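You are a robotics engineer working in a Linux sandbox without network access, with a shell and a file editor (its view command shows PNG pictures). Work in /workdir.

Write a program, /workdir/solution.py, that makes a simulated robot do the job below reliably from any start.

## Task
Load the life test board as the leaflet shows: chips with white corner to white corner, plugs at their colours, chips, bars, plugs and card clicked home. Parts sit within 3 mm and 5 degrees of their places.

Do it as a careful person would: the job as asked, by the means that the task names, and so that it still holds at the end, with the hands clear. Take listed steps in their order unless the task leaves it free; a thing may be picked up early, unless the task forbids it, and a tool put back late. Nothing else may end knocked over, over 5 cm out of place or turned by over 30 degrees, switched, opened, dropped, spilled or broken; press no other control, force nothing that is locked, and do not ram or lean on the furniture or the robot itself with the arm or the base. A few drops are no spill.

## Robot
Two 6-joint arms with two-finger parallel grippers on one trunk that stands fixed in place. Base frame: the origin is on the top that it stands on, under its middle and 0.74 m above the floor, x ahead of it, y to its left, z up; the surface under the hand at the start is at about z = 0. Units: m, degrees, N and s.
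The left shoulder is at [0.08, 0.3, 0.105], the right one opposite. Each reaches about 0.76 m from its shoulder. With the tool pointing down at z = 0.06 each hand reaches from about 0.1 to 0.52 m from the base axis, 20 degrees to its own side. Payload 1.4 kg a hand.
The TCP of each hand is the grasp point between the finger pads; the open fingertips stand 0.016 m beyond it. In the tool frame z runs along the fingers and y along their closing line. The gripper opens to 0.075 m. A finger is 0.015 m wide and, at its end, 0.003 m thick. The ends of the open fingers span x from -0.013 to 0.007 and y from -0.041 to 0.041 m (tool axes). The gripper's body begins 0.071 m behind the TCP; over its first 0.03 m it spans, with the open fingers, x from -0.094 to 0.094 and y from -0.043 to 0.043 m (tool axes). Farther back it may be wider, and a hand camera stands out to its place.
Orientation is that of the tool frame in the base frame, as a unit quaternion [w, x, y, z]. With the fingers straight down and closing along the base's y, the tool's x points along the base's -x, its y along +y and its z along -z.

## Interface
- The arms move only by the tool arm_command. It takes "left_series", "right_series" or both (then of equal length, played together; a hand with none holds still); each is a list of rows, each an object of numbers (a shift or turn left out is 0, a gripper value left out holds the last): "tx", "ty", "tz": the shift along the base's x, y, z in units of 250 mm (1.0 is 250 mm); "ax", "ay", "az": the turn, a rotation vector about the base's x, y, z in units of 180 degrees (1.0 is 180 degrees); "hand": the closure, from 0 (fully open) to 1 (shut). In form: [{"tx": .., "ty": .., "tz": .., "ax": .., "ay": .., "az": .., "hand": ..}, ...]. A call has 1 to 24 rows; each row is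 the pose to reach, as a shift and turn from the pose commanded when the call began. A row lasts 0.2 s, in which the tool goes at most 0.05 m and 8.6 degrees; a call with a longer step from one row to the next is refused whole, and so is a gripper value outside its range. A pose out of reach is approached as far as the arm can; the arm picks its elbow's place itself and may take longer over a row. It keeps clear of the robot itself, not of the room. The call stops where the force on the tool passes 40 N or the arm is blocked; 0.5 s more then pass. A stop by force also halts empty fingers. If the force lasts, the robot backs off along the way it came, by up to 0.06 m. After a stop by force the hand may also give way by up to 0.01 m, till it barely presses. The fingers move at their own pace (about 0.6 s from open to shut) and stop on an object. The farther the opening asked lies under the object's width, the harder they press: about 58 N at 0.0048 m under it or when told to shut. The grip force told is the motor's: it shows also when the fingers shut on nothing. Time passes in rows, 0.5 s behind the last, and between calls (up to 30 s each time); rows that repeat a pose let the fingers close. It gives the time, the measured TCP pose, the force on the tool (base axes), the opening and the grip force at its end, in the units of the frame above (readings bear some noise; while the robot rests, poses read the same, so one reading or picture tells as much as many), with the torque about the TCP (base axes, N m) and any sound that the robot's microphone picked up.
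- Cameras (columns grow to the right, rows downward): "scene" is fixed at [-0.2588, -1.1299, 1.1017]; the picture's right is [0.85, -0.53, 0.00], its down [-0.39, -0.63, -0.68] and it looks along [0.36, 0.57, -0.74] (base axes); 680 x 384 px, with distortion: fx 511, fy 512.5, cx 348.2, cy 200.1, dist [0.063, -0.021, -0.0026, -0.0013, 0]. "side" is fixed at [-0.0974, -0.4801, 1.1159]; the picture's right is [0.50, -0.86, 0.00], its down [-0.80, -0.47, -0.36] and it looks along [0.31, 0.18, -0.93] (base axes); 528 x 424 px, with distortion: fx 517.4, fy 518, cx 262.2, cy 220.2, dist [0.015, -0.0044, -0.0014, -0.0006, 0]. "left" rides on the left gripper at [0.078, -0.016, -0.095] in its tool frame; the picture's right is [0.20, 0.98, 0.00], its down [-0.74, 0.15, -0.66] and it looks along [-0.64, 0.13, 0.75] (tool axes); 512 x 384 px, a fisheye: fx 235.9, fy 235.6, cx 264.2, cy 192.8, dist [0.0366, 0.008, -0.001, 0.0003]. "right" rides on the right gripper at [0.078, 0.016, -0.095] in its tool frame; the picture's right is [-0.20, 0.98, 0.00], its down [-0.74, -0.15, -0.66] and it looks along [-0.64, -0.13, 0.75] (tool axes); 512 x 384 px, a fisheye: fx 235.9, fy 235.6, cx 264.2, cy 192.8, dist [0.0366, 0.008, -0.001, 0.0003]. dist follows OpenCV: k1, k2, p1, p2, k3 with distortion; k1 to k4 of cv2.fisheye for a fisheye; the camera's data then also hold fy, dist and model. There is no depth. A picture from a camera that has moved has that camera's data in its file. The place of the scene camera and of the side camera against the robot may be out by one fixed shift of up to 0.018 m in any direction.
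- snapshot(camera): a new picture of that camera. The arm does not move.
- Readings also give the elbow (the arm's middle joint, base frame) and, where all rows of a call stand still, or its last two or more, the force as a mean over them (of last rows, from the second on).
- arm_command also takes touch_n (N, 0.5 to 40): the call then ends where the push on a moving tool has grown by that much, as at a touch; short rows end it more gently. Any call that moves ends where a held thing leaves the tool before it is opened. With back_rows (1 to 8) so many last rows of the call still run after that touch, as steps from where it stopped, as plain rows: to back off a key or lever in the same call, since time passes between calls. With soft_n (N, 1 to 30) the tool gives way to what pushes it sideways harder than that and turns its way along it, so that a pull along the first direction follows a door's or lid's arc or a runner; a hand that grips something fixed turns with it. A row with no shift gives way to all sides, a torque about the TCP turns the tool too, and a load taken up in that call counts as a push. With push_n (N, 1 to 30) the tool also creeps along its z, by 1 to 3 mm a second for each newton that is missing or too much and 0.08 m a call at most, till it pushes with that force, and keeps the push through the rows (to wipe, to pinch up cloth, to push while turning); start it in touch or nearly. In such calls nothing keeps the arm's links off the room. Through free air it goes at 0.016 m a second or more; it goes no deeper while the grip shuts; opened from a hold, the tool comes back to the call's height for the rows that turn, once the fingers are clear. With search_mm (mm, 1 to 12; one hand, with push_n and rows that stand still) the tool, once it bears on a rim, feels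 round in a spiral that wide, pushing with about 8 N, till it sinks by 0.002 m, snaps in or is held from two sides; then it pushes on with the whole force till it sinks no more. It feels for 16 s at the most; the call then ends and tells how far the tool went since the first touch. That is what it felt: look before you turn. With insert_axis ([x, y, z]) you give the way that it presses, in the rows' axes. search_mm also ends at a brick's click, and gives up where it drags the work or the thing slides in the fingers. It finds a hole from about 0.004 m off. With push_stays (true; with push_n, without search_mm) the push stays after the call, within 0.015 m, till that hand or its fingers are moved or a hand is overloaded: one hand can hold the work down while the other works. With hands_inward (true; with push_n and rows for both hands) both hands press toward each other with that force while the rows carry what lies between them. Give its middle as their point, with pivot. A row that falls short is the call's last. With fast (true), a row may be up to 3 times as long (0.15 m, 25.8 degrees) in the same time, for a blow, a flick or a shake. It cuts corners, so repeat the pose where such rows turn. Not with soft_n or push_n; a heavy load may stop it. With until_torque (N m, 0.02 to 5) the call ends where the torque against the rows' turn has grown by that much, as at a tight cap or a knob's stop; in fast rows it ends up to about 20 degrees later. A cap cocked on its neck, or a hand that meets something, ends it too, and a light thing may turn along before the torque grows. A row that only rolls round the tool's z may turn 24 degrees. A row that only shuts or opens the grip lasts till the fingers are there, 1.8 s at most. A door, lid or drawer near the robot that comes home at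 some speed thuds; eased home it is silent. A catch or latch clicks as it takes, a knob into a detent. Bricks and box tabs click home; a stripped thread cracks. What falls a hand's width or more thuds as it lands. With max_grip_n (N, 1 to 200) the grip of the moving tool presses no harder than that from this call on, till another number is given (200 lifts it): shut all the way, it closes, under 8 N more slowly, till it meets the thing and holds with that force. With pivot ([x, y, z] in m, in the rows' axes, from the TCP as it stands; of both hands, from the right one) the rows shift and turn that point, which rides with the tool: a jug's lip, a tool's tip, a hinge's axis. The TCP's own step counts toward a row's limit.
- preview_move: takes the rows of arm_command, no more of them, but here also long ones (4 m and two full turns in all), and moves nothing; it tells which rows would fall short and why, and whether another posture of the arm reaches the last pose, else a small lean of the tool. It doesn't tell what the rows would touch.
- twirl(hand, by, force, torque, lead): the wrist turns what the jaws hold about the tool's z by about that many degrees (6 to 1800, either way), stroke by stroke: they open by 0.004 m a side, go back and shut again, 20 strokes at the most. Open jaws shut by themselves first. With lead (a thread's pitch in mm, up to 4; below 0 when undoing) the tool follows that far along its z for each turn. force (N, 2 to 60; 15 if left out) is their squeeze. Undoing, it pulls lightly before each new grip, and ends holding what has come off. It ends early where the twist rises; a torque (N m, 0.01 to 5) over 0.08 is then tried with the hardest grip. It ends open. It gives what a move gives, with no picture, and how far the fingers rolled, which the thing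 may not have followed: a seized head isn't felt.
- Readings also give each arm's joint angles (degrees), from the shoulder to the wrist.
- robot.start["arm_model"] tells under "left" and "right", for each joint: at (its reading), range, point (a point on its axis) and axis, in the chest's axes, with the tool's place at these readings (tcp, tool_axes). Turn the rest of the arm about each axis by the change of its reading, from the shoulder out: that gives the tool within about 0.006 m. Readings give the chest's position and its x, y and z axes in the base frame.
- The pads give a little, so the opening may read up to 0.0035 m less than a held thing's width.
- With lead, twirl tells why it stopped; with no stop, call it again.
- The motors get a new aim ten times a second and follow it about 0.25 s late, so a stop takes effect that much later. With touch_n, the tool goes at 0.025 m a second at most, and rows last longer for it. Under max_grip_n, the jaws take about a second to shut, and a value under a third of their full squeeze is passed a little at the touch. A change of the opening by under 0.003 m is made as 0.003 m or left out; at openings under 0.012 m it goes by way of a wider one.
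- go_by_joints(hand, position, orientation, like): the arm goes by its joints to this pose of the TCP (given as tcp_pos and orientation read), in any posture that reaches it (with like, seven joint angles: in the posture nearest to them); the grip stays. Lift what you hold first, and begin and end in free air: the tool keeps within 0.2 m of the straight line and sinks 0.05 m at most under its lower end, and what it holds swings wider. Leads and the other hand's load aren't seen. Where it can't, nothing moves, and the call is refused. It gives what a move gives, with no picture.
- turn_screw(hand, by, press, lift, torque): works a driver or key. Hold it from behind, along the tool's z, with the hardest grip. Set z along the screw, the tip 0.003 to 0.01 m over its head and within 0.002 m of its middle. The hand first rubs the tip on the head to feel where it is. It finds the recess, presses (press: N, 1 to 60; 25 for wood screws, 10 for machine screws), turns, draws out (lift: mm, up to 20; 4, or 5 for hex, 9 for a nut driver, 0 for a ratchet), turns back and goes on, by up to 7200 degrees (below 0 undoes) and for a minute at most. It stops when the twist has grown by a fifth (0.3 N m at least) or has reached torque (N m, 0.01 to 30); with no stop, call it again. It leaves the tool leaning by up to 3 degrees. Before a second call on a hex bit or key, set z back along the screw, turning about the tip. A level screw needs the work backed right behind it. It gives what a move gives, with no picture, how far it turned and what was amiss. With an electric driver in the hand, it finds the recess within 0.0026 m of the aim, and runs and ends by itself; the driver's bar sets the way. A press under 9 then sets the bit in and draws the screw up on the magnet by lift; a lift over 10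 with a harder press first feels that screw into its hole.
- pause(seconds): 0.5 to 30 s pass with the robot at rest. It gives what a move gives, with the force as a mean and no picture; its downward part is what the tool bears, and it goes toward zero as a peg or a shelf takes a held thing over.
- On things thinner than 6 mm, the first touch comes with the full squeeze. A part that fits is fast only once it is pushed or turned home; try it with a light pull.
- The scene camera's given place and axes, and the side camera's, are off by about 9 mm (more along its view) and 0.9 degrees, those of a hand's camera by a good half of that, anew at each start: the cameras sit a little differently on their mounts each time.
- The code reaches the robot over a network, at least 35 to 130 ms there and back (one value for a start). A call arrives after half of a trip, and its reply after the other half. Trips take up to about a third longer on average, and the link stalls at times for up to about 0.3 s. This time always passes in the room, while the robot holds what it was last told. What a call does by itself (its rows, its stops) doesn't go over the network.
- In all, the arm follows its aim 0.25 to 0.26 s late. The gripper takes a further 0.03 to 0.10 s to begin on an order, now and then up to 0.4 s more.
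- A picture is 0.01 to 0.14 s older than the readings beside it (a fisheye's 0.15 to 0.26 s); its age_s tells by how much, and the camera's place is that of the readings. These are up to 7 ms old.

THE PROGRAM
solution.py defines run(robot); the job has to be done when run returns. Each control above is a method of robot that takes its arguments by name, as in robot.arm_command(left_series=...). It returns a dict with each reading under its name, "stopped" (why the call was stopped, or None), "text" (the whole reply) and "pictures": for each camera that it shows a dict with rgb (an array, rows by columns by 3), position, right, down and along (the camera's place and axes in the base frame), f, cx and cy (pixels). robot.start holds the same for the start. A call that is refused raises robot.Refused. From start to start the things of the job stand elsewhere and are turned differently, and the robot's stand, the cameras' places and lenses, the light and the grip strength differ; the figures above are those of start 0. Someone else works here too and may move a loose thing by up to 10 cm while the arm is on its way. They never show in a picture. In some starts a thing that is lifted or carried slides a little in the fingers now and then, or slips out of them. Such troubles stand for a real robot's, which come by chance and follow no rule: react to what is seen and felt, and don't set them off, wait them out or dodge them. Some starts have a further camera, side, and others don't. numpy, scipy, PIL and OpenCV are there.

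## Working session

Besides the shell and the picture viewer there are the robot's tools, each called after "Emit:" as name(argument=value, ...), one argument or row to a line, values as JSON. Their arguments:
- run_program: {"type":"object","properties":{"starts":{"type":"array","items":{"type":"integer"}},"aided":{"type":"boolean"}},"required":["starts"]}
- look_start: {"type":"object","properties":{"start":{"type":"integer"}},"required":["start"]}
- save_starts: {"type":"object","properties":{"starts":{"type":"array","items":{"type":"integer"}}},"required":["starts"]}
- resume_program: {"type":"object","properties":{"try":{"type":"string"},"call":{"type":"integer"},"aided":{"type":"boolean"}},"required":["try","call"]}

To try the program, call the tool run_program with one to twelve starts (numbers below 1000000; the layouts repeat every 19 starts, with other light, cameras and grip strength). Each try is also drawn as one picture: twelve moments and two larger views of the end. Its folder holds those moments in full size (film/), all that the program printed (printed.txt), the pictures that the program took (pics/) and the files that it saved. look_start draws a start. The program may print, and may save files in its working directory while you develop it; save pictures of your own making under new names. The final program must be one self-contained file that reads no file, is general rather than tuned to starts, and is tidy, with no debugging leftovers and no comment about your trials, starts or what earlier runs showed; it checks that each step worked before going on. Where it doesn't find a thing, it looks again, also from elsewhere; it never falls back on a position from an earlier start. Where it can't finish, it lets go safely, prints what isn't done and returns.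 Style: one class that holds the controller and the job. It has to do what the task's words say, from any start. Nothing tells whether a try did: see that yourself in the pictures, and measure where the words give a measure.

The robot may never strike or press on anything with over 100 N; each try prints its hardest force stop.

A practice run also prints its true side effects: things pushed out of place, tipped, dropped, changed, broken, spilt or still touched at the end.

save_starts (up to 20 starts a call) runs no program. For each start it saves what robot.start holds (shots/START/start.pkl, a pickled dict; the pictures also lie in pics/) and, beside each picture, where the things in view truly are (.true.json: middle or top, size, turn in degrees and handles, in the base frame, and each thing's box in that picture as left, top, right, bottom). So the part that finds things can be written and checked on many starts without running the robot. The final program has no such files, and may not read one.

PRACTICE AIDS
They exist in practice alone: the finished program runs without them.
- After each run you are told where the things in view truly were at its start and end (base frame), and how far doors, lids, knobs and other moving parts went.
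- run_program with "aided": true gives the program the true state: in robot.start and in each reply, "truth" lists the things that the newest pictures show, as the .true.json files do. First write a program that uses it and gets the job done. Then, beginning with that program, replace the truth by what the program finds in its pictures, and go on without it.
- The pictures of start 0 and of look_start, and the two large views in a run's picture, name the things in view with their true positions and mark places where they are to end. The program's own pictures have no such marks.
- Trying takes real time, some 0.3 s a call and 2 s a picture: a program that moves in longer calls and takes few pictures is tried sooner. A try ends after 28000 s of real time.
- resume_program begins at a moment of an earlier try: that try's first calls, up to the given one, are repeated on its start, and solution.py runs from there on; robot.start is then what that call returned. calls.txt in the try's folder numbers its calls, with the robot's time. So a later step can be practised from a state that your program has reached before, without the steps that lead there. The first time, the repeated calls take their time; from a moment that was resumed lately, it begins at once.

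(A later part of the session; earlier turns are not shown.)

```bash
cd /workdir && cat src/p_job.py src/z_run.py; cat mk.sh; cat dev/trace.py; cat sum.py; cat tr.sh
```

```text
    # ------------------------------------------------------------ handling

    def refind(self, view, part, seen=None):
        """Corrects a loose part's place by a close picture. Gives its pose as seen, and how far it was out."""
        kind, place = part.kind, part.place if seen is None else seen
        fits = [fit_resting(view, kind, part.place, place), refit(view, part, place)]
        fits[0].score += 0.06
        fits[1].score += 0.03
        fits += [find_part(view, kind, blob, kind.rests) for blob in blobs(view, kind)
                 if seen is None and np.linalg.norm(blob.spot - middle_of(part)) < 0.03]
        found = max(filter(None, fits), key=lambda found: found.score)
        if found.score < DOUBTFUL:
            self.forget(part)
            self.take_stock([view], kind)
            raise Trouble("the part isn't where it was")
        moves = np.linalg.norm(apply(found.seen @ kind.twins, kind.skin) - apply(place, kind.skin), axis=-1).max(1)
        part.place, part.score = found.place @ kind.twins[moves.argmin()], found.score
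        return found.seen @ kind.twins[moves.argmin()], moves.min()

    def forget(self, part):
        self.parts = [other for other in self.parts if other is not part]

    def mind_neighbours(self, view, part):
        """Corrects the places of the things round a part by a close picture."""
        for other in self.parts:
            if other.seat is None and 0 < np.linalg.norm(middle_of(other) - middle_of(part)) < 0.12:
                found = refit(view, other, other.place)
                other.place = found.place if found.score > SURE else other.place
        self.map_ground(view, strays=True)

    def fit_held(self, view, others=()):
        """Measures how the part lies in the fingers. Once that has been gauged by touch, only a clear slide counts."""
        arm, part = view.arm, view.arm.held
        closing = np.abs(part.grip[:3, 1]) > 0.7
        sigma = spread(np.where(closing, 0.5, 2), np.where(closing, 1.5, 1))
        found = fit(view, part.kind.shape, part.sight, sigma, others, prior=part.first_sight)
        if found.matched < 0.55:
            x, z, angle = combinations(*[np.linspace(-1, 1, 7)] * 3)
            places = inverse(part.grip @ shift(0.012 * x, 0, 0.012 * z) @ turn("y", 24 * angle) @ arm.mount)
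            scores = paint_evidence(view, surface_spots(view, part.kind.shape, part.sight, view.blockers), places)
            fits = [fit(view, part.kind.shape, place, 3 * sigma, others) for place in places[np.argsort(-scores)[:5]]]
            slid = max(fits, key=lambda other: other.matched * other.count)
            if slid.matched * slid.count > 1.3 * found.matched * found.count:
                found, part.first_sight = slid, slid.place
        if found.matched < 0.3:
            raise Trouble("the part doesn't lie in the fingers as it should")
        distance, angle = apart(part.sight, found.place)
        if not part.gauged or distance > 0.005 or angle > 7:
            part.sight, part.grip, part.gauged = found.place, inverse(arm.mount @ found.place), False

    def pick(self, part, move):
        arm, planned, seen = move.arm, part.place, part.place
        for _ in range(3):
            self.go_to(arm, seen @ move.start, 0.035, move.opening)
            view, aimed = self.look(arm), seen
            seen = self.refind(view, part)[0]
            self.mind_neighbours(view, part)
            cost = work_costs(arm, (part.place @ move.start)[None], move.opening - 4, self.maps(arm, part), 0, -15 * MM)
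            if apart(planned, part.place)[1] > 30 or np.isinf(cost):
                raise Trouble("the part needs another grip")
            if apart(aimed, seen)[0] < 0.015:
                break
        self.lower(arm, seen @ move.start, 26, 18)
        seen, moved = self.refind(self.look(arm), part, seen)
        if moved > 0.008:
            raise Trouble("the part has moved")
        self.lower(arm, seen @ move.start, 11, 5)
        self.glide(arm, seen @ move.start, 0.005, free=False)
        arm.source = self.tool(arm)
        self.set_fingers(arm, 0)
        if not -5 < self.opening(arm) - move.width < 3:
            self.set_fingers(arm, move.opening)
            raise Trouble("the fingers didn't close on the part")
        arm.held, part.width, part.failures, part.gauged = part, move.width, 0, False
        part.grip = move.grip @ from_twist(to_twist(inverse(seen @ move.start) @ arm.source) * (1, 0, 1, 0, 1, 0))
        part.first_sight = part.sight = inverse(part.grip @ arm.mount)
        self.rise(arm)
        self.fit_held(self.look(arm))

    def release(self, arm, gap):
        part, arm.held = arm.held, None
        self.set_fingers(arm, part.width + gap)

    def put_down(self, arm, place):
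        part = arm.held
        self.go_to(arm, place @ part.grip, 0.025)
        self.fit_held(self.look(arm))
        self.lower(arm, place @ part.grip, 14, 6)
        self.settle(arm, place @ part.grip)
        part.place = place
        self.release(arm, PICK_GAP)
        self.rise(arm)

    def see_board(self, arm):
        """A new picture, and the board's pose in its camera's frame."""
        view = self.look(arm)
        for rough in (False, True):
            board = self.sight_board(view, rough)
            if board is not None:
                if np.linalg.norm((board - self.board)[:3, 3]) > 0.003:
                    board = inverse(view.place) @ board
                    self.calibrate([view])
                    return view, board
                return view, inverse(view.place) @ board
        raise Trouble("the board isn't seen")

    def over_seat(self, arm, seat):
        """Where a picture shows the seat, and the held part's pose in the seat's frame."""
        view, board = self.see_board(arm)
        self.fit_held(view, [(BOARD, board)] + self.loaded(board))
        return view.place @ board @ seat, inverse(arm.held.grip @ arm.mount @ board @ seat)

    def touch_down(self, arm, seat, aside):
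        """Lines the held part up over its seat's mouth and sets it down lightly; then as `over_seat`."""
        kind = arm.held.kind
        goal = self.over_seat(arm, seat)[0] @ shift(z=kind.mouth) @ aside @ arm.held.grip
        self.lower(arm, goal, 5.5, 3)
        self.glide(arm, shift(z=-kind.dip) @ goal, 0.002, free=False)
        return self.over_seat(arm, seat)

    def gauge(self, arm, seat):
        """Measures the held part's distance from the camera, which a picture tells poorly, by setting it on the rim."""
        part = arm.held
        offset = self.touch_down(arm, seat, shift(0.0035, 0.0035))[1]
        camera = (offset @ part.grip @ arm.mount)[2, 3]
        scale = (camera - part.kind.mouth) / (camera - offset[2, 3])
        if abs(scale - 1) < 0.05 and 0.002 < np.abs(offset[:2, 3]).max() < 0.008:
            part.grip, part.gauged = inverse(arm.mount @ pose(part.sight[:3, :3], part.sight[:3, 3] * scale)), True

    def enter(self, arm, seat):
        """Lets the held part into its guides, and gives the seat as seen.

        While the part lands on their rim, it is tried anew at the likeliest of the offsets that haven't been ruled out.
        """
        part, kind = arm.held, arm.held.kind
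        mouth, part.gauged = shift(z=kind.mouth), False
        self.go_to(arm, self.board @ seat @ mouth @ part.grip, max(0.022, POST_TOP * MM + 0.01 - (seat @ mouth)[2, 3]))
        goal = self.over_seat(arm, seat)[0] @ mouth @ part.grip
        self.lower(arm, goal, max(15, (self.tool(arm) - goal)[2, 3] / MM - 8), 9)
        levers = np.array([1, 1, 0, 0, 0, np.abs(kind.skin[:, :2]).max()])
        offsets = np.stack(combinations(*[np.linspace(-3, 3, 25) * MM] * 2, 0, 0, 0, np.linspace(-2, 2, 9) * DEG), -1)
        odds, lag = np.exp(-0.5 * ((offsets / spread(1, 0.8)) ** 2).sum(1)), np.zeros(6)
        for _ in range(16):
            if kind.posts or part.gauged:
                wanted = offsets[odds.argmax()]
                goal, offset = self.touch_down(arm, seat, from_twist(wanted + lag))
                if foot_height(kind, offset) < kind.mouth - 2 * MM if kind.posts else (
                        part.gauged and offset[2, 3] < kind.mouth - 1.4 * MM):
                    return goal
                odds *= 1 - 0.75 * np.exp(-0.5 * (((offsets - to_twist(offset)) * levers / (0.55 * MM)) ** 2).sum(1))
                lag[:2] = np.clip(lag[:2] + 0.5 * (wanted[:2] - offset[:2, 3]), -0.003, 0.003)
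            else:
                self.gauge(arm, seat)
            self.rise(arm, 0.009)
        raise Trouble("the part doesn't enter its seat")

    def press(self, arm, part, point):
        """Pushes down through a point, harder and harder till the part is heard to click."""
        tool = self.tool(arm)
        for force in (10, 18, 25, 31, 36):
            if not part.fast:
                self.push(arm, tool, point, force)
        self.push(arm, tool, point, 0)

    def insert(self, arm, seat):
        part, kind = arm.held, arm.held.kind
        self.work, part.fast = part, False
        goal = self.enter(arm, seat)
        if not kind.entry:
            self.glide(arm, goal @ shift(z=-0.002) @ part.grip, 0.004, free=False)
            if kind.clicks:
                self.press(arm, part, self.over_seat(arm, seat)[0][:3, 3])
            if not part.fast and (kind is CARD or kind.posts and foot_height(kind, self.over_seat(arm, seat)[1]) > 4 * MM):
                self.rise(arm, kind.mouth + 0.01)
                raise Trouble("the part jams in its guides")
        part.seat, part.place, part.failures = seat, self.board @ seat, 0
        self.release(arm, RELEASE_GAP)
        self.rise(arm)

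    def check_seated(self, arm, part):
        """Where a new picture shows a part's seat. A part that doesn't sit there, or never clicks, is loose again."""
        kind, (view, board) = part.kind, self.see_board(arm)
        others = [(BOARD, board)] + [(other.kind.shape, board @ other.seat) for other in self.parts
                                     if other.seat is not None and other is not part]
        found = fit(view, kind.shape, board @ part.seat, spread((1.5, 1.5, 2), 3), others)
        offset = inverse(board @ part.seat) @ found.place
        height, lean = (0.01, 9) if kind.name.endswith("plug") else (0.005, 3.5)
        if found.matched < 0.45 or foot_height(kind, offset) > height or apart(np.eye(4), offset)[1] > lean or part.failures > 1:
            part.place, part.seat = levelled(kind, part.place @ shift(z=kind.mouth), part.place @ offset), None
            raise Trouble("the part doesn't sit in its seat")
        return view.place @ board @ part.seat

    def make_fast(self, part):
        """Checks a part that has been let go in its seat and, if it is to click, presses it with the shut fingers."""
        if not part.kind.clicks:
            self.check_seated(self.last_arm, part)
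            part.fast = True
            return
        top = shift(z=part.kind.skin[:, 2].max())
        yaw, pitch = combinations(np.arange(0, 360, 15), np.arange(-35, 36, 7))
        tips = top @ turn("z", yaw) @ turn("y", 180 - pitch) @ shift(-MM, 0, -0.016)
        tools = shift(z=0.006) @ part.place @ tips
        costs = self.prices(part, [self.maps(arm) for arm in self.arms], tools, 6)
        costs += [apart(self.tool(arm), tools)[1] / 200 + (arm is not self.last_arm) for arm in self.arms]
        if np.isinf(costs.min()):
            raise Trouble("no way to press the part")
        side, index = np.unravel_index(costs.argmin(), costs.shape)
        arm, tip, self.work = self.arms[side], tips[index], part
        self.go_to(arm, part.place @ tip, 0.035, 0)
        goal = self.check_seated(arm, part)
        self.lower(arm, goal @ tip, 18, 8)
        self.glide(arm, goal @ tip, 0.003, free=False)
        self.press(arm, part, (goal @ top)[:3, 3])
        self.rise(arm)
        if not part.fast:
            part.failures += 1
            raise Trouble("the part doesn't click")

    # ------------------------------------------------------------ the job

    def holder(self):
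        return next((arm for arm in self.arms if arm.held), None)

    def missing(self, kind):
        """How many seats of a kind lack a part that sits fast."""
        return len(self.free_seats(kind)) + len(self.unfastened(kind))

    def unfastened(self, kind):
        return [part for part in self.parts if part.kind is kind and part.seat is not None and not part.fast]

    def step(self, kind):
        """Takes a part of a kind one step further: off the table, to where it can be regripped, to its seat or home."""
        arm, self.work = self.holder(), None
        for part in self.unfastened(kind):
            return self.make_fast(part)
        for part in [arm.held] if arm else self.loose(kind):
            move = self.plan(part)
            if np.isfinite(move.price):
                self.last_arm = move.arm
                if not arm:
                    return self.pick(part, move)
                return self.put_down(arm, move.place) if move.seat is None else self.insert(arm, move.seat)
        if arm:
            return self.put_down(arm, arm.held.place)
        self.survey((0.24, 0.19)[self.setbacks % 2])
        self.setbacks += 1

    def recover(self):
        """Draws the hands up after trouble, and forgets a part that has left the fingers."""
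        self.setbacks += 1
        for arm in self.arms:
            part = arm.held
            if part:
                part.failures += 1
                if self.opening(arm) < part.width - 6:
                    arm.held = None
                    self.forget(part)
            if self.tool(arm)[2, 3] < 0.09:
                with suppress(Trouble):
                    self.rise(arm, 0.025)

    def load(self, kind):
        """Fills the seats of a kind, and tells whether that worked."""
        for left in range(self.missing(kind), 0, -1):
            self.setbacks = 0
            for _ in range(30):
                if self.missing(kind) < left or self.setbacks > 8:
                    break
                try:
                    self.step(kind)
                except (Trouble, self.robot.Refused):
                    self.recover()
            if self.missing(kind) >= left:
                return False
        return True

    def withdraw(self):
        """Lets go of whatever is held where it is safe, and takes the hands away."""
        for arm in self.arms:
            if arm.held:
                with suppress(Trouble):
                    self.put_down(arm, arm.held.place)
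        for arm in self.arms:
            with suppress(Trouble):
                self.park(arm)

    def do_job(self):
        self.first_look()
        self.survey()
        all(self.load(kind) for kind in KINDS)
        self.withdraw()
        for kind in KINDS:
            if self.missing(kind):
                print(f"Not done: {self.missing(kind)} x {kind.name}")


def run(robot):
    BoardLoader(robot).do_job()
#!/bin/bash
# mk.sh [dev file] [extra line]: builds solution.py
cd /workdir; cat src/[a-y]_*.py > solution.py
if [ -n "$1" ]; then cat "$1" >> solution.py; echo "$2" >> solution.py; else cat src/z_*.py >> solution.py; fi
python -m py_compile solution.py
import pickle,time,traceback,sys,functools
np.set_printoptions(precision=2,suppress=True,linewidth=200,legacy='1.25')
LOG=open('trace.txt','a',buffering=1);CALLS=[]
def say(*a): print(re.sub(' +',' ',' '.join(map(str,a))).replace('[ ','[').replace(' ]',']'),file=LOG)
class Rec:
    def __init__(s,r): s.r=r;s.start=r.start;s.Refused=r.Refused;s.n=0;s.t=0;s.f=open('calls.pkl','wb');pickle.dump(dict(r.start),s.f)
    def __getattr__(s,name):
        def call(**k):
            s.n+=1
            try: o=getattr(s.r,name)(**k)
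            except s.Refused as e: say('  REFUSED',name,e);pickle.dump((name,k,str(e)),s.f);raise
            pickle.dump((name,k,o),s.f);s.f.flush();s.t=o.get('t',s.t)
            extra={x:y for x,y in o.items() if not x.startswith(('left_','right_','chest')) and 'joints allow' not in x and x not in('t','text','pictures','truth','stops so far') and y}
            if extra and name!='preview_move': say(f'  #{s.n} {name}',extra)
            return o
        return call
def tw(m): t=to_twist(m);return np.r_[t[:3]/MM,t[3:]/DEG].round(1)
def wrap(name,after):
    f=getattr(BoardLoader,name)
    def g(self,*a,**k):
        o=f(self,*a,**k);m=after(self,o,*a,**k)
        if m is not None: say(f'#{self.robot.n} t{self.robot.t:.0f} {name}',m)
        return o
    setattr(BoardLoader,name,g)
def where(p): return f"({p[0,3]*1000:.0f},{p[1,3]*1000:.0f},{p[2,3]*1000:.0f},y{np.arctan2(p[1,0],p[0,0])/DEG:.0f})"
def tilt(T): return round(np.arccos(np.clip(-T[2,2],-1,1))/DEG)
wrap('survey',lambda J,o,*a,**k:f"board {where(J.board)} leaflet {where(J.leaflet)} "+' '.join(f"{p.kind.name[:3]}{where(p.place)}{p.score:.2f}" for p in J.parts)+f"\n labels {J.labels.ravel()} terms {J.arms[0].terms} {J.arms[1].terms}")
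wrap('plan',lambda J,m,p:f"{p.kind.name} {where(p.place)} price {m.price:.1f} {m.arm.side} "+('held' if m.arm.held else f"skew{apart(m.start,m.grip)[1]:.0f} open{m.opening:.0f}")+f" w{m.width} tilt {tilt(p.place@m.grip)}>{tilt(m.place@m.grip)} to {where(m.place)} {'seat' if m.seat is not None else 'spot'}")
wrap('refind',lambda J,o,v,p,s=0:f"moved {o[1]/MM:.1f} {where(o[0])} dz{(o[0]-p.place)[2,3]/MM:.1f} {p.score:.2f}")
wrap('fit_held',lambda J,o,v,*a:f"{tw(inverse(v.arm.held.first_sight)@v.arm.held.sight)} w{J.opening(v.arm):.1f} m{LAST[0].matched:.2f}")
wrap('over_seat',lambda J,o,a,s:f"{tw(o[1])} m{LAST[0].matched:.2f}")
wrap('touch_down',lambda J,o,a,s,d:f"{a.held.kind.name[:8]} {'RIM' if d[0,3]==0.0035 else tw(d)[[0,1,5]]} {tw(o[1]@shift(z=-a.held.kind.mouth))}")
wrap('allowed',lambda J,o,a,t,w:f"{o} {a.side} own {self_room(a,motors_for(a,t[None])[0])[0]/MM:.0f} {motors_for(a,t)[0].round()}")
wrap('check_seated',lambda J,o,a,p:f"{p.kind.name} {tw(inverse(o)@J.tool(a)@a.mount@LAST[0].place)} m{LAST[0].matched:.2f}")
import pickle,zlib,io
def _ids(): return {id(k):i for i,k in enumerate(KINDS)}
def dump_state(J):
    f=io.BytesIO();p=pickle.Pickler(f);ids=_ids();p.persistent_id=lambda o:ids.get(id(o))
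    d={k:v for k,v in J.__dict__.items() if k not in('robot',)}
    d['reading']={k:v for k,v in d['reading'].items() if k!='pictures'}
    p.dump(d);return zlib.compress(f.getvalue(),1)
STATES=open('states.pkl','wb')
for _n in('plan','travel','make_fast'):
    def _mk(f):
        def g(self,*a,**k):
            self.args=a;pickle.dump((self.robot.n,dump_state(self)),STATES);STATES.flush();return f(self,*a,**k)
        return g
    setattr(BoardLoader,_n,_mk(getattr(BoardLoader,_n)))
wrap('push',lambda J,o,a,t,p,f:f"{f}N off {((J.tool(a)-t)[:3,3]/MM).round(1)} F {J.reading[a.side+'_wrist_force']}")
wrap('glide',lambda J,o,a,g,*r,free=True:f"{'free' if free else 'touch'} off {((J.tool(a)-g)[:3,3]/MM).round(1)} rot {tw(inverse(g)@J.tool(a))[3:]} F {J.reading[a.side+'_wrist_force']}")
_rec=BoardLoader.recover
def recover(self):
    e=sys.exc_info();say(f'#{self.robot.n} TROUBLE',repr(e[1])[:200],'<',' '.join(f.name for f in traceback.extract_tb(e[2]) if f.name!='g'));_rec(self)
BoardLoader.recover=recover
LAST=[None];_fit=fit
def fit(*a,**k):
    LAST[0]=_fit(*a,**k);return LAST[0]
def run(robot):
    J=BoardLoader(Rec(robot))
    try: J.do_job()
    except Exception: say('CRASH',traceback.format_exc()[-700:].replace('\n','|'));print('CRASH')
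    say('END cpu',round(time.process_time()),'missing',[J.missing(k) for k in KINDS])
SKIP=[]
_load=BoardLoader.load
BoardLoader.load=lambda J,k: True if k.name in SKIP else (_load(J,k) or bool(SKIP))
"""sum.py run...: compact view of traces: plans, pecks, troubles"""
import sys,re
for run in sys.argv[1:]:
    lo,hi=0,99999
    if ':' in run: run,lo,hi=run.split(':');lo,hi=int(lo),int(hi)
    out=[];print('==',run)
    for l in open(f'/workdir/runs/{run}/trace.txt'):
        w=l.split();m=re.match(r' *#(\d+)',l)
        if m and not lo<=int(m[1])<=hi: continue
        if len(w)>3 and w[2]=='plan':
            if ' held ' in l: out.append('>'+('S' if 'seat' in l else 'T')+re.search(r'(left|right)',l)[1][0].upper()+re.search(r'>(\d+)',l)[1] if 'inf' not in l else '>inf')
            else:
                g=re.search(r'plan (\w+).*?(\(.*?\)) price (\S+) (\w)',l);out.append(f"\n{w[0]} {g[1]}{g[2]} {g[3]}{g[4].upper()}")
        elif len(w)>3 and w[2]=='touch_down':
            v=re.findall(r'\[(.*?)\]',l)[-1].split();out.append(('rim' if 'RIM' in l else 'p')+v[2] if 'RIM' in l or 1 else '')
        elif "'heard'" in l: out.append('*'+re.search(r"'heard': '(.*?)'",l)[1][:30])
        elif 'TROUBLE' in l: out.append(f"[{w[0]} "+re.search(r'\((.*)\)',l)[1][1:45].strip('\'"')+' <'+w[-1]+']')
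        elif len(w)>3 and w[2]=='survey': out.append(f'\n{w[0]} survey')
        elif "'stopped'" in l or 'out of reach' in l: out.append('{'+l.strip()[:6]+re.sub(r".*?(row \d+: |'stopped': )",'',l.strip())[:45]+'}')
        elif l.startswith(('END','CRASH','  REFUSED',' REFUSED')): out.append('\n'+l.strip()[-500:])
    print(' '.join(out).strip())
#!/bin/bash
# tr.sh run [from] [to] [exclude regex]
awk -F'[# ]' -v a=${2:-0} -v b=${3:-99999} '{n=($2==""?$3:$2)+0} n==0||(n>=a&&n<=b)' runs/$1/trace.txt | grep -vE "${4:-glide|fit_held|refind|over_seat|push|labels|allowed|snap|touch_down|check_seated| held }" | cut -c1-${W:-150}
```

```bash
cd /workdir && cat src/d_vision.py src/e_search.py
```

```text
# ---------------------------------------------------------------- pictures

def project(view, points):
    """Pixels of points given in the camera's frame."""
    x, y, z = points[..., 0], points[..., 1], points[..., 2]
    k = view.dist
    if view.fisheye:
        radius = np.hypot(x, y) + 1e-12
        angle = np.arctan2(radius, z)
        a2 = angle * angle
        scale = angle * (1 + a2 * (k[0] + a2 * (k[1] + a2 * (k[2] + a2 * k[3])))) / radius
        x, y = x * scale, y * scale
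    else:
        x, y = x / np.maximum(z, 1e-3), y / np.maximum(z, 1e-3)
        r2 = np.minimum(x * x + y * y, 2.0)
        scale = 1 + r2 * (k[0] + r2 * (k[1] + r2 * k[4]))
        x, y = (x * scale + 2 * k[2] * x * y + k[3] * (r2 + 2 * x * x),
                y * scale + 2 * k[3] * x * y + k[2] * (r2 + 2 * y * y))
    return np.stack([x, y], -1) * view.focal + view.centre


def rays_of(view, pixels):
    """Unit rays in the camera's frame through pixels."""
    aim = flat = (np.asarray(pixels, float) - view.centre) / view.focal
    for _ in range(7):
        if view.fisheye:
            angle = np.linalg.norm(flat, axis=-1, keepdims=True)
            rays = np.concatenate([unit(flat) * np.sin(angle), np.cos(angle)], -1)
        else:
            rays = unit(np.concatenate([flat, np.ones_like(flat[..., :1])], -1))
        flat = flat + 0.9 * (aim - (project(view, rays) - view.centre) / view.focal)
    return rays


def sample(image, pixels, method=cv2.INTER_LINEAR):
    """Values of an image at pixels in an array of any shape; nothing outside it."""
    flat = pixels.reshape(-1, 2).astype(np.float32)
    padded = np.r_[flat, np.zeros((1024 - len(flat) % 1024, 2), np.float32)].reshape(-1, 1024, 2)
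    values = cv2.remap(image, padded, None, method)
    return values.reshape(-1, *image.shape[2:])[:len(flat)].reshape(*pixels.shape[:-1], *image.shape[2:])


def tone(rgb, table):
    """Brightness, red against green and green against blue, all relative to the table's colour."""
    r, g, b = np.moveaxis(np.log(rgb / table + 0.06) - np.log(1.06), -1, 0)
    return np.stack([(r + g + b) / 3, r - g, g - b], -1)


def make_view(picture, place):
    """A picture ready for use, taken by a camera at `place`: each pixel has a share of each paint."""
    rgb = picture["rgb"].astype(np.float32)
    view = Record(rgb=rgb, place=place, focal=np.array([picture["f"], picture.get("fy", picture["f"])]),
                  centre=np.array([picture["cx"], picture["cy"]]), fisheye=picture.get("model") == "fisheye",
                  dist=np.array(picture.get("dist", np.zeros(5))), blockers=[])
    grid = np.stack(np.meshgrid(np.arange(rgb.shape[1]), np.arange(rgb.shape[0])), -1)
    view.usable = np.ones(rgb.shape[:2], np.float32)
    if view.fisheye:
        view.usable[np.linalg.norm(grid - view.centre, axis=-1) > 250] = 0
    view.usable[:2] = view.usable[-2:] = view.usable[:, :2] = view.usable[:, -2:] = 0
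    smooth = cv2.GaussianBlur(rgb, (0, 0), 0.6)
    view.table = table_colour(view, smooth[::4, ::4], grid[::4, ::4])
    view.light = (rgb / np.float32(view.table[1])) ** GAMMA
    tones = tone(smooth, view.table).astype(np.float32)
    likeness = np.array([paint_likeness(tones, *np.float32(line)) for line in PAINTS.values()])
    view.shares, view.bright = (likeness / (likeness.max(0) + np.float32(0.005))) ** 2, tones[..., 0] > 0.15
    return view


def paint_likeness(tones, *line):
    """Up to 1 for tones on a paint's line, which is twice as wide at its shaded end."""
    *line, width = line
    least = np.inf
    for first, second in zip(line, line[1:]):
        way, offset = (second - first) / width, (tones - first) / width
        along = offset @ way
        share = np.clip(along / (way @ way), 0, 1)
        gap = np.einsum("...i,...i", offset, offset) - share * (2 * along - share * (way @ way))
        least = np.minimum(least, gap / (1 + share) ** 2)
    return (1 + least / 6) ** np.float32(-4)


def table_colour(view, rgb, pixels):
    """The commonest tan among the pixels that look at the work area."""
    rays = rays_of(view, pixels) @ view.place[:3, :3].T
    spots = view.place[:3, 3] - rays * (view.place[2, 3] / np.minimum(rays[..., 2:], -1e-3))
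    tan = (np.abs(tone(rgb, np.array([1.14, 1, 0.65]) * rgb[..., 1:2] + 1e-3)[..., 1:]) < (0.12, 0.2)).all(-1)
    tan &= rgb[..., 1] > 55
    near = tan & (np.abs(spots[..., 0] - 0.25) < 0.25) & (np.abs(spots[..., 1]) < 0.7)
    colours = rgb[near if near.sum() > 100 else tan if tan.any() else ~tan]
    colour = np.median(colours, 0)
    for _ in range(3):
        close = (np.abs(tone(colours, colour)) < (0.2, 0.05, 0.08)).all(-1)
        colour = np.median(colours[close], 0) if close.any() else colour
    return colour


def share_of(view, paints, pixels):
    """For each row of pixels, the share of that row's paint."""
    shares = np.zeros(pixels.shape[:-1], np.float32)
    for paint in np.unique(paints[paints >= 0]):
        shares[paints == paint] = sample(view.shares[paint], pixels[paints == paint])
    return shares


def visible_edges(view, body, place, others, clear=2.0):
    """The edge points of a shape that show as a lone step in the picture, with the paint on each side."""
    points = apply(place, body.points)
    pixels = project(view, points)
    along = project(view, points + 1e-4 * body.tangents @ place[:3, :3].T) - pixels
    chosen = np.flatnonzero((sample(view.usable, pixels) > 0.99) & (np.linalg.norm(along, axis=1) > 0.01))
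    across = unit(along[chosen])[:, ::-1] * (1, -1)
    probes = pixels[chosen, None] + across[:, None] * np.array([-clear, -0.25, 0.25, clear])[:, None]
    hit = cast([(body, place)] + others + view.blockers, rays_of(view, probes.reshape(-1, 2)))
    depth, item, solid, paint = (v.reshape(-1, 4) for v in (hit.depth, hit.item, hit.solid, hit.paint))
    normal = hit.normal.reshape(-1, 4, 3)
    alike = (paint[:, 1:] == paint[:, :-1]) & (np.abs(normal[:, 1:] - normal[:, :-1]).sum(-1) < 0.3)
    distance = np.linalg.norm(points[chosen], axis=1)
    own = (item[:, 1:3] == 0) & (solid[:, 1:3] == body.owners[chosen, None])
    good = (own & (np.abs(depth[:, 1:3] - distance[:, None]) < 0.015 * distance[:, None])).any(1)
    good &= (depth[:, 1:3].min(1) > 0.985 * distance) & (paint != -2).all(1) & ~alike[:, 1]
    return Record(index=chosen[good], paints=paint[good][:, 1:3], lone=(alike[:, 0] & alike[:, 2])[good])


def find_edges(view, pixels, across, edges, reach):
    """How far each edge lies from its pixel along `across`, and how clearly it shows there."""
    steps = np.arange(-reach - 2.5, reach + 2.6, 0.5)
    line = pixels[:, None] + across[:, None] * steps[:, None]
    offsets = steps[5:-5]

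    def sides(profile):
        means = (profile[:, :-3] + profile[:, 1:-2] + profile[:, 2:-1] + profile[:, 3:]) / 4
        return means[:, :len(offsets)], means[:, -len(offsets):]

    if reach > 2:
        first = sides(share_of(view, edges.paints[:, 0], line))
        second = sides(share_of(view, edges.paints[:, 1], line))
        known = np.maximum((edges.paints >= 0).sum(1, keepdims=True), 1)
        score = (first[0] - first[1] + second[1] - second[0]) / known
        best = (score * np.exp(-0.5 * (offsets / reach) ** 2)).argmax(1)
        return offsets[best], np.clip(score[np.arange(len(best)), best] - 0.15, 0, 0.5) * 2
    along = across[:, None, ::-1] * (1, -1)
    profile = sum(sample(view.light, line + k * along, cv2.INTER_CUBIC) for k in (-1, 0, 1)) / 3
    slope = profile[:, 6:-4] - profile[:, 4:-6] + profile[:, 7:-3] - profile[:, 3:-7]
    strength = np.linalg.norm(slope, axis=-1)
    best = (strength[:, 1:-1] * np.exp(-0.125 * (offsets[1:-1] / reach) ** 2)).argmax(1) + 1
    before, peak, after = (strength[np.arange(len(best)), best + k] for k in (-1, 0, 1))
    found = offsets[best] + 0.25 * (after - before) / np.maximum(2 * peak - before - after, 1e-6)
    clear = (peak >= before) & (peak >= after) & edges.lone
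    level = np.linalg.norm(profile[np.arange(len(best)), best + 5], axis=-1) + 0.01
    return np.where(clear, found, 0), clear * np.clip((peak / level ** (1 - 1 / GAMMA) / GAMMA - 0.06) / 0.25, 0, 1)


def fit(view, body, place, sigma, others=(), reaches=(8, 6, 4, 3, 2, 2, 1.5), prior=None):
    """The pose in the camera's frame that lays a shape's edges on the picture's.

    It starts at `place` and is drawn towards `prior`, of which `sigma` is the spread in the shape's axes.
    """
    prior = place if prior is None else prior
    edges, result = None, Record(place=place, matched=0.0, count=0, information=np.zeros((6, 6)))
    for step, reach in enumerate(reaches):
        if step % 2 == 0 or edges is None:
            edges = visible_edges(view, body, place, list(others))
        if len(edges.index) < 8:
            return result
        local, tangents = body.points[edges.index], body.tangents[edges.index]
        pixels = project(view, apply(place, local))
        moved = np.stack([project(view, apply(place, local + 1e-5 * e)) - pixels for e in np.eye(3)], -1) / 1e-5
        across = unit(np.einsum("nij,nj->ni", moved, tangents))[:, ::-1] * (1, -1)
        offsets, weights = find_edges(view, pixels, across, edges, reach)
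        slope = np.einsum("ni,nij->nj", across, moved)
        jacobian = np.c_[slope, np.cross(local, slope)]
        gap, twist = to_twist(inverse(place) @ prior), np.zeros(6)
        noise = 0.5 if reach <= 2 else 0.35 * reach
        for scale in (3, 2, 1.4, 1, 1):
            errors = offsets - jacobian @ twist
            robust = weights / (1 + (errors / (scale * noise)) ** 2) ** 2 / noise ** 2
            information = jacobian.T @ (jacobian * robust[:, None])
            twist = np.linalg.solve(information + np.diag(sigma ** -2.0),
                                    jacobian.T @ (robust * offsets) + gap / sigma ** 2)
        place = place @ from_twist(twist)
        agree = (np.abs(errors) < 0.8) & (weights > 0.1)
        telling = edges.lone & (edges.paints[:, 0] != edges.paints[:, 1])
        result = Record(place=place, matched=agree[telling].mean() if telling.any() else 0.0, count=agree.sum(),
                        information=information, edges=edges, pixels=pixels + across * offsets[:, None],
                        across=across, weights=weights, errors=errors)
    return result


def surface_spots(view, body, place, others=(), limit=400):
    """Points on the seen faces of a shape with their paints, and points just outside its outline."""
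    pixels = project(view, apply(place, body.corners))
    low, high = pixels.min(0), pixels.max(0)
    rim = 0.12 * np.sqrt((high - low).prod()) + 1
    step = np.sqrt((high - low + 2 * rim).prod() / (2 * limit))
    grid = np.stack(np.meshgrid(*(np.arange(a - rim, b + rim, step) for a, b in zip(low, high))), -1)
    rays = rays_of(view, grid.reshape(-1, 2))
    hit = cast([(body, place)] + list(others), rays)
    inside = (hit.item == 0) & (hit.paint >= 0)
    size = 2 * int(round(rim / step)) + 1
    around = cv2.dilate(inside.reshape(grid.shape[:2]).astype(np.uint8), np.ones((size, size), np.uint8))
    outside = (around.ravel() > 0) & (hit.item < 0)
    back = inverse(place)
    return Record(points=apply(back, rays[inside] * hit.depth[inside, None]), paints=hit.paint[inside],
                  outside=apply(back, rays[outside] * np.linalg.norm(apply(place, body.corners.mean(0)))))


def camera_place(picture):
    axes = np.c_[picture["right"], picture["down"], picture["along"]]
    return pose(Rotation.from_matrix(axes).as_matrix(), picture["position"])


# ---------------------------------------------------------------- finding things

SURE, DOUBTFUL = 0.6, 0.42          # scores of a part's fit
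NEIGHBOURS = np.array([[0, 0], [2, 0], [-2, 0], [0, 2], [0, -2]])


def outline_mask(view, scene, margin=0):
    """The pixels that shapes cover. `scene` lists (shape, pose in the camera's frame)."""
    mask = np.zeros(view.usable.shape, np.uint8)
    for body, place in scene:
        for solid in body.solids:
            pixels = np.clip(project(view, apply(place, solid.rim)), -2000, 2000)
            cv2.fillConvexPoly(mask, cv2.convexHull(pixels.round().astype(np.int32)), 1)
    return cv2.dilate(mask, np.ones((2 * margin + 1,) * 2, np.uint8)) > 0


def ground_points(view, pixels, height):
    """Where the rays through pixels meet a level."""
    rays = rays_of(view, pixels) @ view.place[:3, :3].T
    return view.place[:3, 3] + rays * (height - view.place[2, 3]) / np.minimum(rays[..., 2:], -1e-3)


def paint_evidence(view, spots, places, alone=0.0):
    """For poses in the camera's frame: up to 1 if the picture shows the paints there, below 0 if it doesn't.

    `alone` is the weight of having only the table, a dark holder or the bare board round it.
    """
    if len(spots.paints) < 5 or len(spots.outside) < 5:
        return np.zeros(places.shape[:-2])

    def mean_share(paint, pixels):
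        return sample(view.shares[paint], pixels) * sample(view.open, pixels)

    counts, score = np.bincount(spots.paints), 0
    for paint in np.flatnonzero(counts):
        pixels = project(view, apply(places, spots.points[spots.paints == paint]))
        evidence = mean_share(paint, pixels) - 0.5 * mean_share(PAINT_CODES["table"], pixels)
        score = score + evidence.mean(-1) * np.sqrt(counts[paint]) / np.sqrt(counts).sum()
    pixels = project(view, apply(places, spots.outside))
    score = score - mean_share(counts.argmax(), pixels).mean(-1)
    if alone:
        plain = np.max([sample(view.shares[PAINT_CODES[name]], pixels) for name in ("table", "dark", "green")], axis=0)
        score = score - alone * (1 - plain).mean(-1)
    return score


def table_places():
    x, y, yaw = combinations(np.arange(-0.15, 0.8, 0.04), np.arange(-0.8, 0.8, 0.04), np.arange(0, 360, 15))
    return shift(x, y) @ turn("z", yaw)


def places_round(places, distance, degrees):
    x, y, yaw = combinations(*[np.linspace(-1, 1, 5)] * 3)
    return (places[..., None, :, :] @ shift(distance * x, distance * y) @ turn("z", degrees * yaw)).reshape(-1, 4, 4)


@lru_cache(maxsize=None)
def face_spots(name, count):
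    """Spots on the face of the board or the leaflet."""
    body, slope = {"board": (BOARD, 0), "leaflet": (LEAFLET, 54.5)}[name]
    lens = Record(focal=np.ones(2) * 500, centre=np.zeros(2), dist=np.zeros(5), fisheye=False)
    return surface_spots(lens, body, inverse(shift(*body.middle) @ turn("x", slope + 180) @ shift(z=-2)), limit=count)


def find_large(views, name, places):
    """The place near one of those given where pictures show the board or the leaflet, and how clearly."""
    for count, keep, step in ((40, 20, 1), (150, 6, 0.3), (400, 1, 0)):
        scores = sum(paint_evidence(view, face_spots(name, count), np.float32(inverse(view.place) @ places))
                     for view in views)
        places = places_round(places[np.argsort(-scores)[:keep]], 0.025 * step, 8 * step)
    return places[0], scores.max()


def blobs(view, kind):
    """Where patches of a kind's paint lie that have about its size."""
    mask = (view.shares[PAINT_CODES[kind.paint]] > 0.5) & (view.open > 0) & (view.bright | (kind.paint != "white"))
    count, _, stats, middles = cv2.connectedComponentsWithStats(cv2.morphologyEx(np.uint8(mask), cv2.MORPH_CLOSE, None))
    painted = np.vstack([solid.corners for solid in kind.shape.solids if solid.paint == kind.paint])
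    sizes, middle = np.sort(np.ptp(painted, axis=0)), painted.mean(0)
    for index in range(1, count):
        spot = ground_points(view, middles[index], apply(kind.rests[0], middle)[2])
        distance = np.linalg.norm(spot - view.place[:3, 3])
        area = stats[index, cv2.CC_STAT_AREA] * (distance / view.focal[0]) ** 2
        if stats[index, cv2.CC_STAT_AREA] > 12 and 0.2 < area / sizes[1:].prod() < 2.5:
            yield Record(pixel=middles[index], middle=middle, spot=spot, distance=distance)


def find_part(view, kind, blob, rests):
    """The best pose of a resting part on a patch of its paint, in the base frame, and how well it fits."""
    x, y = (0.004 + blob.distance * 0.005) * np.array(combinations(*[np.linspace(-1, 1, 5)] * 2))
    back, fits = inverse(view.place), []
    for rest in rests:
        guesses = []
        for yaw in range(0, 180 if abs(rest[2, 2]) > 0.9 and len(kind.twins) > 1 else 360, 18):
            middle = apply(turn("z", yaw) @ rest, blob.middle)
            places = shift(x, y) @ shift(*ground_points(view, blob.pixel, middle[2]) - middle) @ turn("z", yaw) @ rest
            spots = surface_spots(view, kind.shape, back @ places[len(x) // 2], view.blockers, 150)
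            scores = paint_evidence(view, spots, back @ places, 0.5)
            guesses.append((scores.max(), places[scores.argmax()]))
        guesses.sort(key=lambda guess: -guess[0])
        for score, place in guesses[:4]:
            if score > max(0.2, guesses[0][0] - 0.12):
                fits.append(fit_resting(view, kind, rest, place))
                fits[-1].score -= 0.06 * (rest is not rests[0])
    return max(fits, key=lambda found: found.score, default=None)


def fit_resting(view, kind, rest, place, reaches=(5, 4, 3, 2, 2, 1.5)):
    """Refines the pose of a part that rests on a level top."""
    upright = np.abs(place[2, :3]) > 0.7
    back = inverse(view.place)
    found = fit(view, kind.shape, back @ place, spread(np.where(upright, 1.5, 8), np.where(upright, 12, 1)), (), reaches)
    spots = surface_spots(view, kind.shape, found.place, view.blockers, 600)
    found.score = float(paint_evidence(view, spots, found.place, 0.5) + found.matched) / 2
    found.seen = view.place @ found.place
    found.place = levelled(kind, rest, found.seen)
    return found


def refit(view, part, place):
    """The best fit of a resting part near where it is thought to be, for a camera that may be higher or lower than told."""
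    kind, back, middle = part.kind, inverse(view.place), shift(*apply(place, part.kind.shape.middle))
    heights = np.array([0, -4, 4, -8, 8])[:, None]
    places = shift(z=heights * MM) @ places_round(middle, 0.008, 10) @ inverse(middle) @ place
    scores = paint_evidence(view, surface_spots(view, kind.shape, back @ place, view.blockers, 300), back @ places)
    best = np.unravel_index((scores - 0.008 * np.abs(heights)).argmax(), scores.shape)
    return fit_resting(view, kind, part.place, places[best], (7, 5, 4, 3, 2, 2, 1.5))


def in_plain_sight(view, part):
    """Whether a picture from near by has a clear view of where a part is thought to be."""
    points = apply(inverse(view.place) @ part.place, part.kind.skin)
    return np.linalg.norm(points[0]) < 0.3 and sample(view.open, project(view, points)).mean() > 0.6
```

```bash
cd /workdir && cat dev/probe3.py; cat tmp/t15.py; cat dev/state.py; cat dev/ed.py; cat pre.py
```

```text
import pickle
def run(robot):
    J=BoardLoader(robot);J.first_look();L,R=J.arms;k=PLUGS[2]
    def probe(arm,grip,y=0.28,lean=0):
        xs=np.linspace(0.17,0.125,16)
        tools=shift(xs,y,0.018)@turn('y',lean)@turn('z',-90)@grip
        q,sp=angles_for(arm.side,tools);sp=np.minimum(sp,np.minimum(q-JOINT_RANGE[0],JOINT_RANGE[1]-q).min(-1))
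        if sp[5]<0 or tools[0,2,2]>-0.6: return None
        pre=lookout(arm,q[0,0]*0.7,0.25)
        aims=np.r_[np.linspace(arm.aim,pre,4)[1:],np.linspace(pre,q[0],6)[1:-1],q]
        text=robot.preview_move(**J.series(arm,aims,14))['text']
        m=re.search(r'\(row (\d+): (.*?);',text)
        return (round(xs[max(int(m[1])-9,0)]*1000) if int(m[1])>8 else 999,m[2][-4:]) if m else (122,'')
    def tilt(T): return round(np.arccos(np.clip(-T[2,2],-1,1))/DEG)*(1 if T[2,0]<0 else -1)
    def table(arm,name):
        for lean in (0,6,11):
            out=[]
            for g in grips(shift(z=0.021),14,(0.5,),tilt=50)[0]:
                r=probe(arm,g,lean=lean)
                if r and r[0]<170: out.append(f"{'+' if (turn('z',-90)@g)[1,0]>0 else '-'}t{tilt(g)}:{r[0]}{r[1][-1:]}")
            print(name,lean,' '.join(out))
    J.send(R,[lookout(R,-60,0.19)])
    table(L,'left')
    for swing,r in ((140,.35),(115,.35)):
        J.send(L,[lookout(L,swing,0.19)]);J.send(L,[lookout(L,swing,r)])
        table(R,f'right {swing} {r}')
exec(open("dev/off.py").read())
K={k.name:k for k in KINDS}
BO={5:(.36,.276,45),6:(.24,-.05,-90),12:(.24,-.05,-90),10:(.24,-.2,-90),13:(.24,-.2,-90),11:(.2,.2,-90),14:(.2,.2,-90),15:(.2,.2,-90)}
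LF={5:(.218,.593,24),12:(.523,.053,-89),13:(.538,-.077,-92)}
BoardLoader.allowed=lambda J,a,t,w: self_room(a,motors_for(a,t[None])[0])[0]>-0.003
def world(s,dx=0,dy=0):
    S=pickle.load(open(f'shots/{s}/start.pkl','rb'));J=BoardLoader(Fake(S));D=shift(dx,dy)
    x,y,a=BO.get(s,(.24,-.35,-90));J.board=D@shift(x,y)@turn('z',a)
    J.ground[:]=FREE;J.labels=np.eye(3)[::-1];pts=[]
    if s in LF: J.leaflet=D@shift(*LF[s][:2])@turn('z',LF[s][2])
    for t in truth(s):
        P=D@shift(*t['centre'][:2])@turn('z',t['yaw'])
        if 'leaf' in t['name']: J.leaflet=P;continue
        pts.append(t['centre'])
        if t['name'] in NAME:
            k=K[NAME[t['name']]];rest=k.rests[0] if 'plug' not in k.name else k.rests[0] if t['tilt'] else k.rests[2]
            J.parts.append(Record(kind=k,place=P@rest,seat=None))
        else:
            g=paint_cells(np.zeros(MAP_SIZE,np.uint8),apply(P,box(0,0,*np.array(t['size'][:2])*1000,0,1,'dark').corners),1);J.ground[g>0]=HOLDER
    J.work_area=np.r_[pts,apply(J.board,BOARD.corners),list(SHOULDERS.values())]
    for a in J.arms:
        a.parking=lookout(a,(92 if a.side=='left' else -92) if not(s==5 and a.side=='left') else 28,.35 if not(s==5 and a.side=='left') else .19)
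    return J
def tilt(T): return round(np.arccos(np.clip(-T[2,2],-1,1))/DEG)
def simulate(J):
    out=[]
    for k in KINDS:
        for p in [p for p in J.parts if p.kind is k]:
            txt=k.name[:2]+':'
            for step in range(5):
                m=J.plan(p)
                if not np.isfinite(m.price): txt+='FAIL(%.0f,%.0f)'%tuple(p.place[:2,3]/MM);break
                txt+=f"{m.arm.side[0].upper()}{tilt(p.place@m.grip)}{'s' if apart(m.start,m.grip)[1]>5 else ''}>{tilt(m.place@m.grip)}"+(f"({m.price:.0f})" if step==0 else '')
                if step==0: first=m.price
                p.place=m.place
                if m.seat is not None: p.seat=m.seat;break
            if 'FAIL' in txt or first>(30 if 'plug' in k.name else 12): out.append(txt)
    return ' '.join(out)
if __name__=='__main__':
  for s in map(int,sys.argv[1:]):
    J=world(s);t0=time.time()
    print(s,len(J.parts),simulate(J),flush=True)
import pickle,zlib,io
def _ids(): return {id(k):i for i,k in enumerate(KINDS)}
def dump_state(J):
    f=io.BytesIO();p=pickle.Pickler(f);ids=_ids();p.persistent_id=lambda o:ids.get(id(o))
    d={k:v for k,v in J.__dict__.items() if k not in('robot',)}
    d['reading']={k:v for k,v in d['reading'].items() if k!='pictures'}
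    p.dump(d);return zlib.compress(f.getvalue(),1)
def load_state(run,n):
    f=open(f'/workdir/runs/{run}/states.pkl','rb');best=None
    try:
        while 1:
            k,b=pickle.load(f)
            if k<=n: best=(k,b)
    except EOFError: pass
    u=pickle.Unpickler(io.BytesIO(zlib.decompress(best[1])));u.persistent_load=lambda i:KINDS[i]
    J=BoardLoader.__new__(BoardLoader);J.__dict__.update(u.load());J.n=best[0];return J
sys.path.insert(0,'/workdir/dev')
from calls import calls
_C={}
def view_at(run,n,J=None):
    if run not in _C: _C.clear();_C[run]=calls(run)
    C=_C[run];J=J or load_state(run,n)
    while C[n][0]!='snapshot': n-=1
    J.reading=C[n-1][2];side=C[n][1]['camera'];arm=J.arms[side=='right']
    return J,arm,J.view_of(C[n][2]['pictures'][side],arm)
def tw(m): t=to_twist(m);return np.r_[t[:3]/MM,t[3:]/DEG].round(1)
def crop(im,uv,sc,w=70,h=None):
    h=h or w;u,v=(int(t) for t in uv);P=np.pad(im,((h*sc,h*sc),(w*sc,w*sc),(0,0)));return P[v*sc:(v+2*h)*sc,u*sc:(u+2*w)*sc]
def sub(p,*pairs):
    p='/workdir/src/'+[f for f in __import__('os').listdir('/workdir/src') if f.startswith(p)][0]
    s=open(p).read()
    for a,b in zip(pairs[::2],pairs[1::2]):
        assert s.count(a)==1,(p,a,s.count(a))
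        s=s.replace(a,b)
    open(p,'w').write(s)
def between(p,a,b,new):
    p='/workdir/src/'+[f for f in __import__('os').listdir('/workdir/src') if f.startswith(p)][0]
    s=open(p).read();i=s.index(a);j=s.index(b,i) if b else len(s)
    open(p,'w').write(s[:i]+new+s[j:])
import sys,glob,pickle,time,json; sys.path.insert(0,'/workdir')
_src=''.join(open(_f).read() for _f in sorted(glob.glob('/workdir/src/[a-z]_*.py')))
open('/workdir/tmp/all.py','w').write(_src)
exec(compile(_src,'/workdir/tmp/all.py','exec'))
from mont import mont
np.set_printoptions(precision=3,suppress=True,linewidth=170,legacy='1.25')
camT=camera_place
PCOL=dict(table=(150,130,90),green=(0,160,0),metal=(160,190,190),brown=(130,60,20),blue=(0,60,255),dark=(0,0,0),white=(255,255,255),red=(255,0,0),yellow=(255,255,0),orange=(255,130,0),purple=(200,0,200),paper=(200,200,160))
def paintimg(v):
    C=np.array([PCOL[n] for n in PAINTS],float)
    return (np.einsum('khw,kc->hwc',v.shares,C)+(1-v.shares.sum(0))[...,None]*np.array([0,255,255])).astype(np.uint8)[:,:,::-1]
def draw(v,items,sc=2,im=None,others=()):
    if im is None: im=cv2.resize((255*(v.rgb[:,:,::-1]/255)**.8).astype(np.uint8),None,fx=sc,fy=sc,interpolation=cv2.INTER_CUBIC)
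    for k,(b,pl) in enumerate(items):
        e=visible_edges(v,b,pl,[x for j,x in enumerate(items) if j!=k]+list(others))
        for u,l in zip(project(v,apply(pl,b.points[e.index])),e.lone):
            cv2.circle(im,tuple(int(t) for t in np.round(((u+.5)*sc-.5)*16)),14,(255,0,255) if l else (255,255,0),-1,cv2.LINE_AA,4)
    return im
```

Emit:
run_program(
  starts=[49],
)

```text
start 49: the program ran to its end; ended at 32 s after 99 calls; force stops 0; side effects: none; picture: runs/024_start49/film.png
truly, at the start (base frame, m): heat sink middle [0.264, 0.476, 0.013], turned -95.0 degrees; heat sink middle [0.321, 0.673, 0.013], turned -119.0 degrees; heat sink middle [0.35, 0.358, 0.013], turned 3.0 degrees; ceramic chip middle [0.107, 0.595, 0.017], turned -80.0 degrees; clamp bar middle [0.214, -0.087, 0.006], turned -85.0 degrees; red load plug middle [0.013, -0.16, 0.007], turned -78.0 degrees; ceramic chip middle [0.12, 0.521, 0.017], turned -80.0 degrees; clamp bar middle [0.3, -0.166, 0.006], turned -99.0 degrees; yellow load plug middle [0.05, 0.138, 0.007], turned -96.0 degrees; ceramic chip middle [0.132, 0.447, 0.017], turned -80.0 degrees; clamp bar middle [0.248, -0.265, 0.006], turned -47.0 degrees; white load plug middle [0.057, -0.088, 0.007], turned 32.0 degrees; pattern card middle [0.255, 0.003, 0.032], turned -72.0 degrees; board leaflet middle [0.525, 0.198, 0.133], turned -80.0 degrees; card block middle [0.255, 0.005, 0.007], turned -72.0 degrees; plug carrier middle [0.13, -0.085, 0.005], turned -90.0 degrees
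truly, at the end (base frame, m): heat sink middle [0.264, 0.476, 0.013], turned -95.0 degrees; heat sink middle [0.321, 0.673, 0.013], turned -119.0 degrees; heat sink middle [0.35, 0.358, 0.013], turned 3.0 degrees; ceramic chip middle [0.107, 0.595, 0.017], turned -80.0 degrees; clamp bar middle [0.214, -0.087, 0.006], turned -85.0 degrees; red load plug middle [0.013, -0.16, 0.007], turned -78.0 degrees; ceramic chip middle [0.12, 0.521, 0.017], turned -80.0 degrees; clamp bar middle [0.3, -0.166, 0.006], turned -99.0 degrees; yellow load plug middle [0.05, 0.138, 0.007], turned -96.0 degrees; ceramic chip middle [0.132, 0.447, 0.017], turned -80.0 degrees; clamp bar middle [0.248, -0.265, 0.006], turned -47.0 degrees; white load plug middle [0.057, -0.088, 0.007], turned 32.0 degrees; pattern card middle [0.255, 0.003, 0.032], turned -72.0 degrees; chip stand middle [0.12, 0.521, 0.006], turned -80.0 degrees; plug carrier middle [0.13, -0.085, 0.005], turned -90.0 degrees
left 0 +t-48:158y +t-41:158y +t-35:158y +t-28:167y
left 6 +t-48:152y +t-41:152y +t-35:152y +t-28:158y +t-21:164y
left 11 +t-48:152y +t-41:149y +t-35:146y +t-28:152y +t-21:155y +t-14:161y +t-7:164y +t0:167y +t7:167y -t-48:164y -t-41:167y -t-35:167y -t-28:167y -t-21:167y -t-14:167y -t-7:167y -t0:167y -t7:167y -t14:167y -t21:164y -t28:161y
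right 140 0.35 0 -t34:143y -t41:143y -t48:146y
right 140 0.35 6 -t34:137y -t41:137y -t48:137y
right 140 0.35 11 -t34:134y -t41:134y -t48:134y
right 115 0.35 0 -t34:149m -t41:143y -t48:146y
right 115 0.35 6 -t34:137y -t41:137y -t48:137y
right 115 0.35 11 -t34:134y -t41:134y -t48:134y
```

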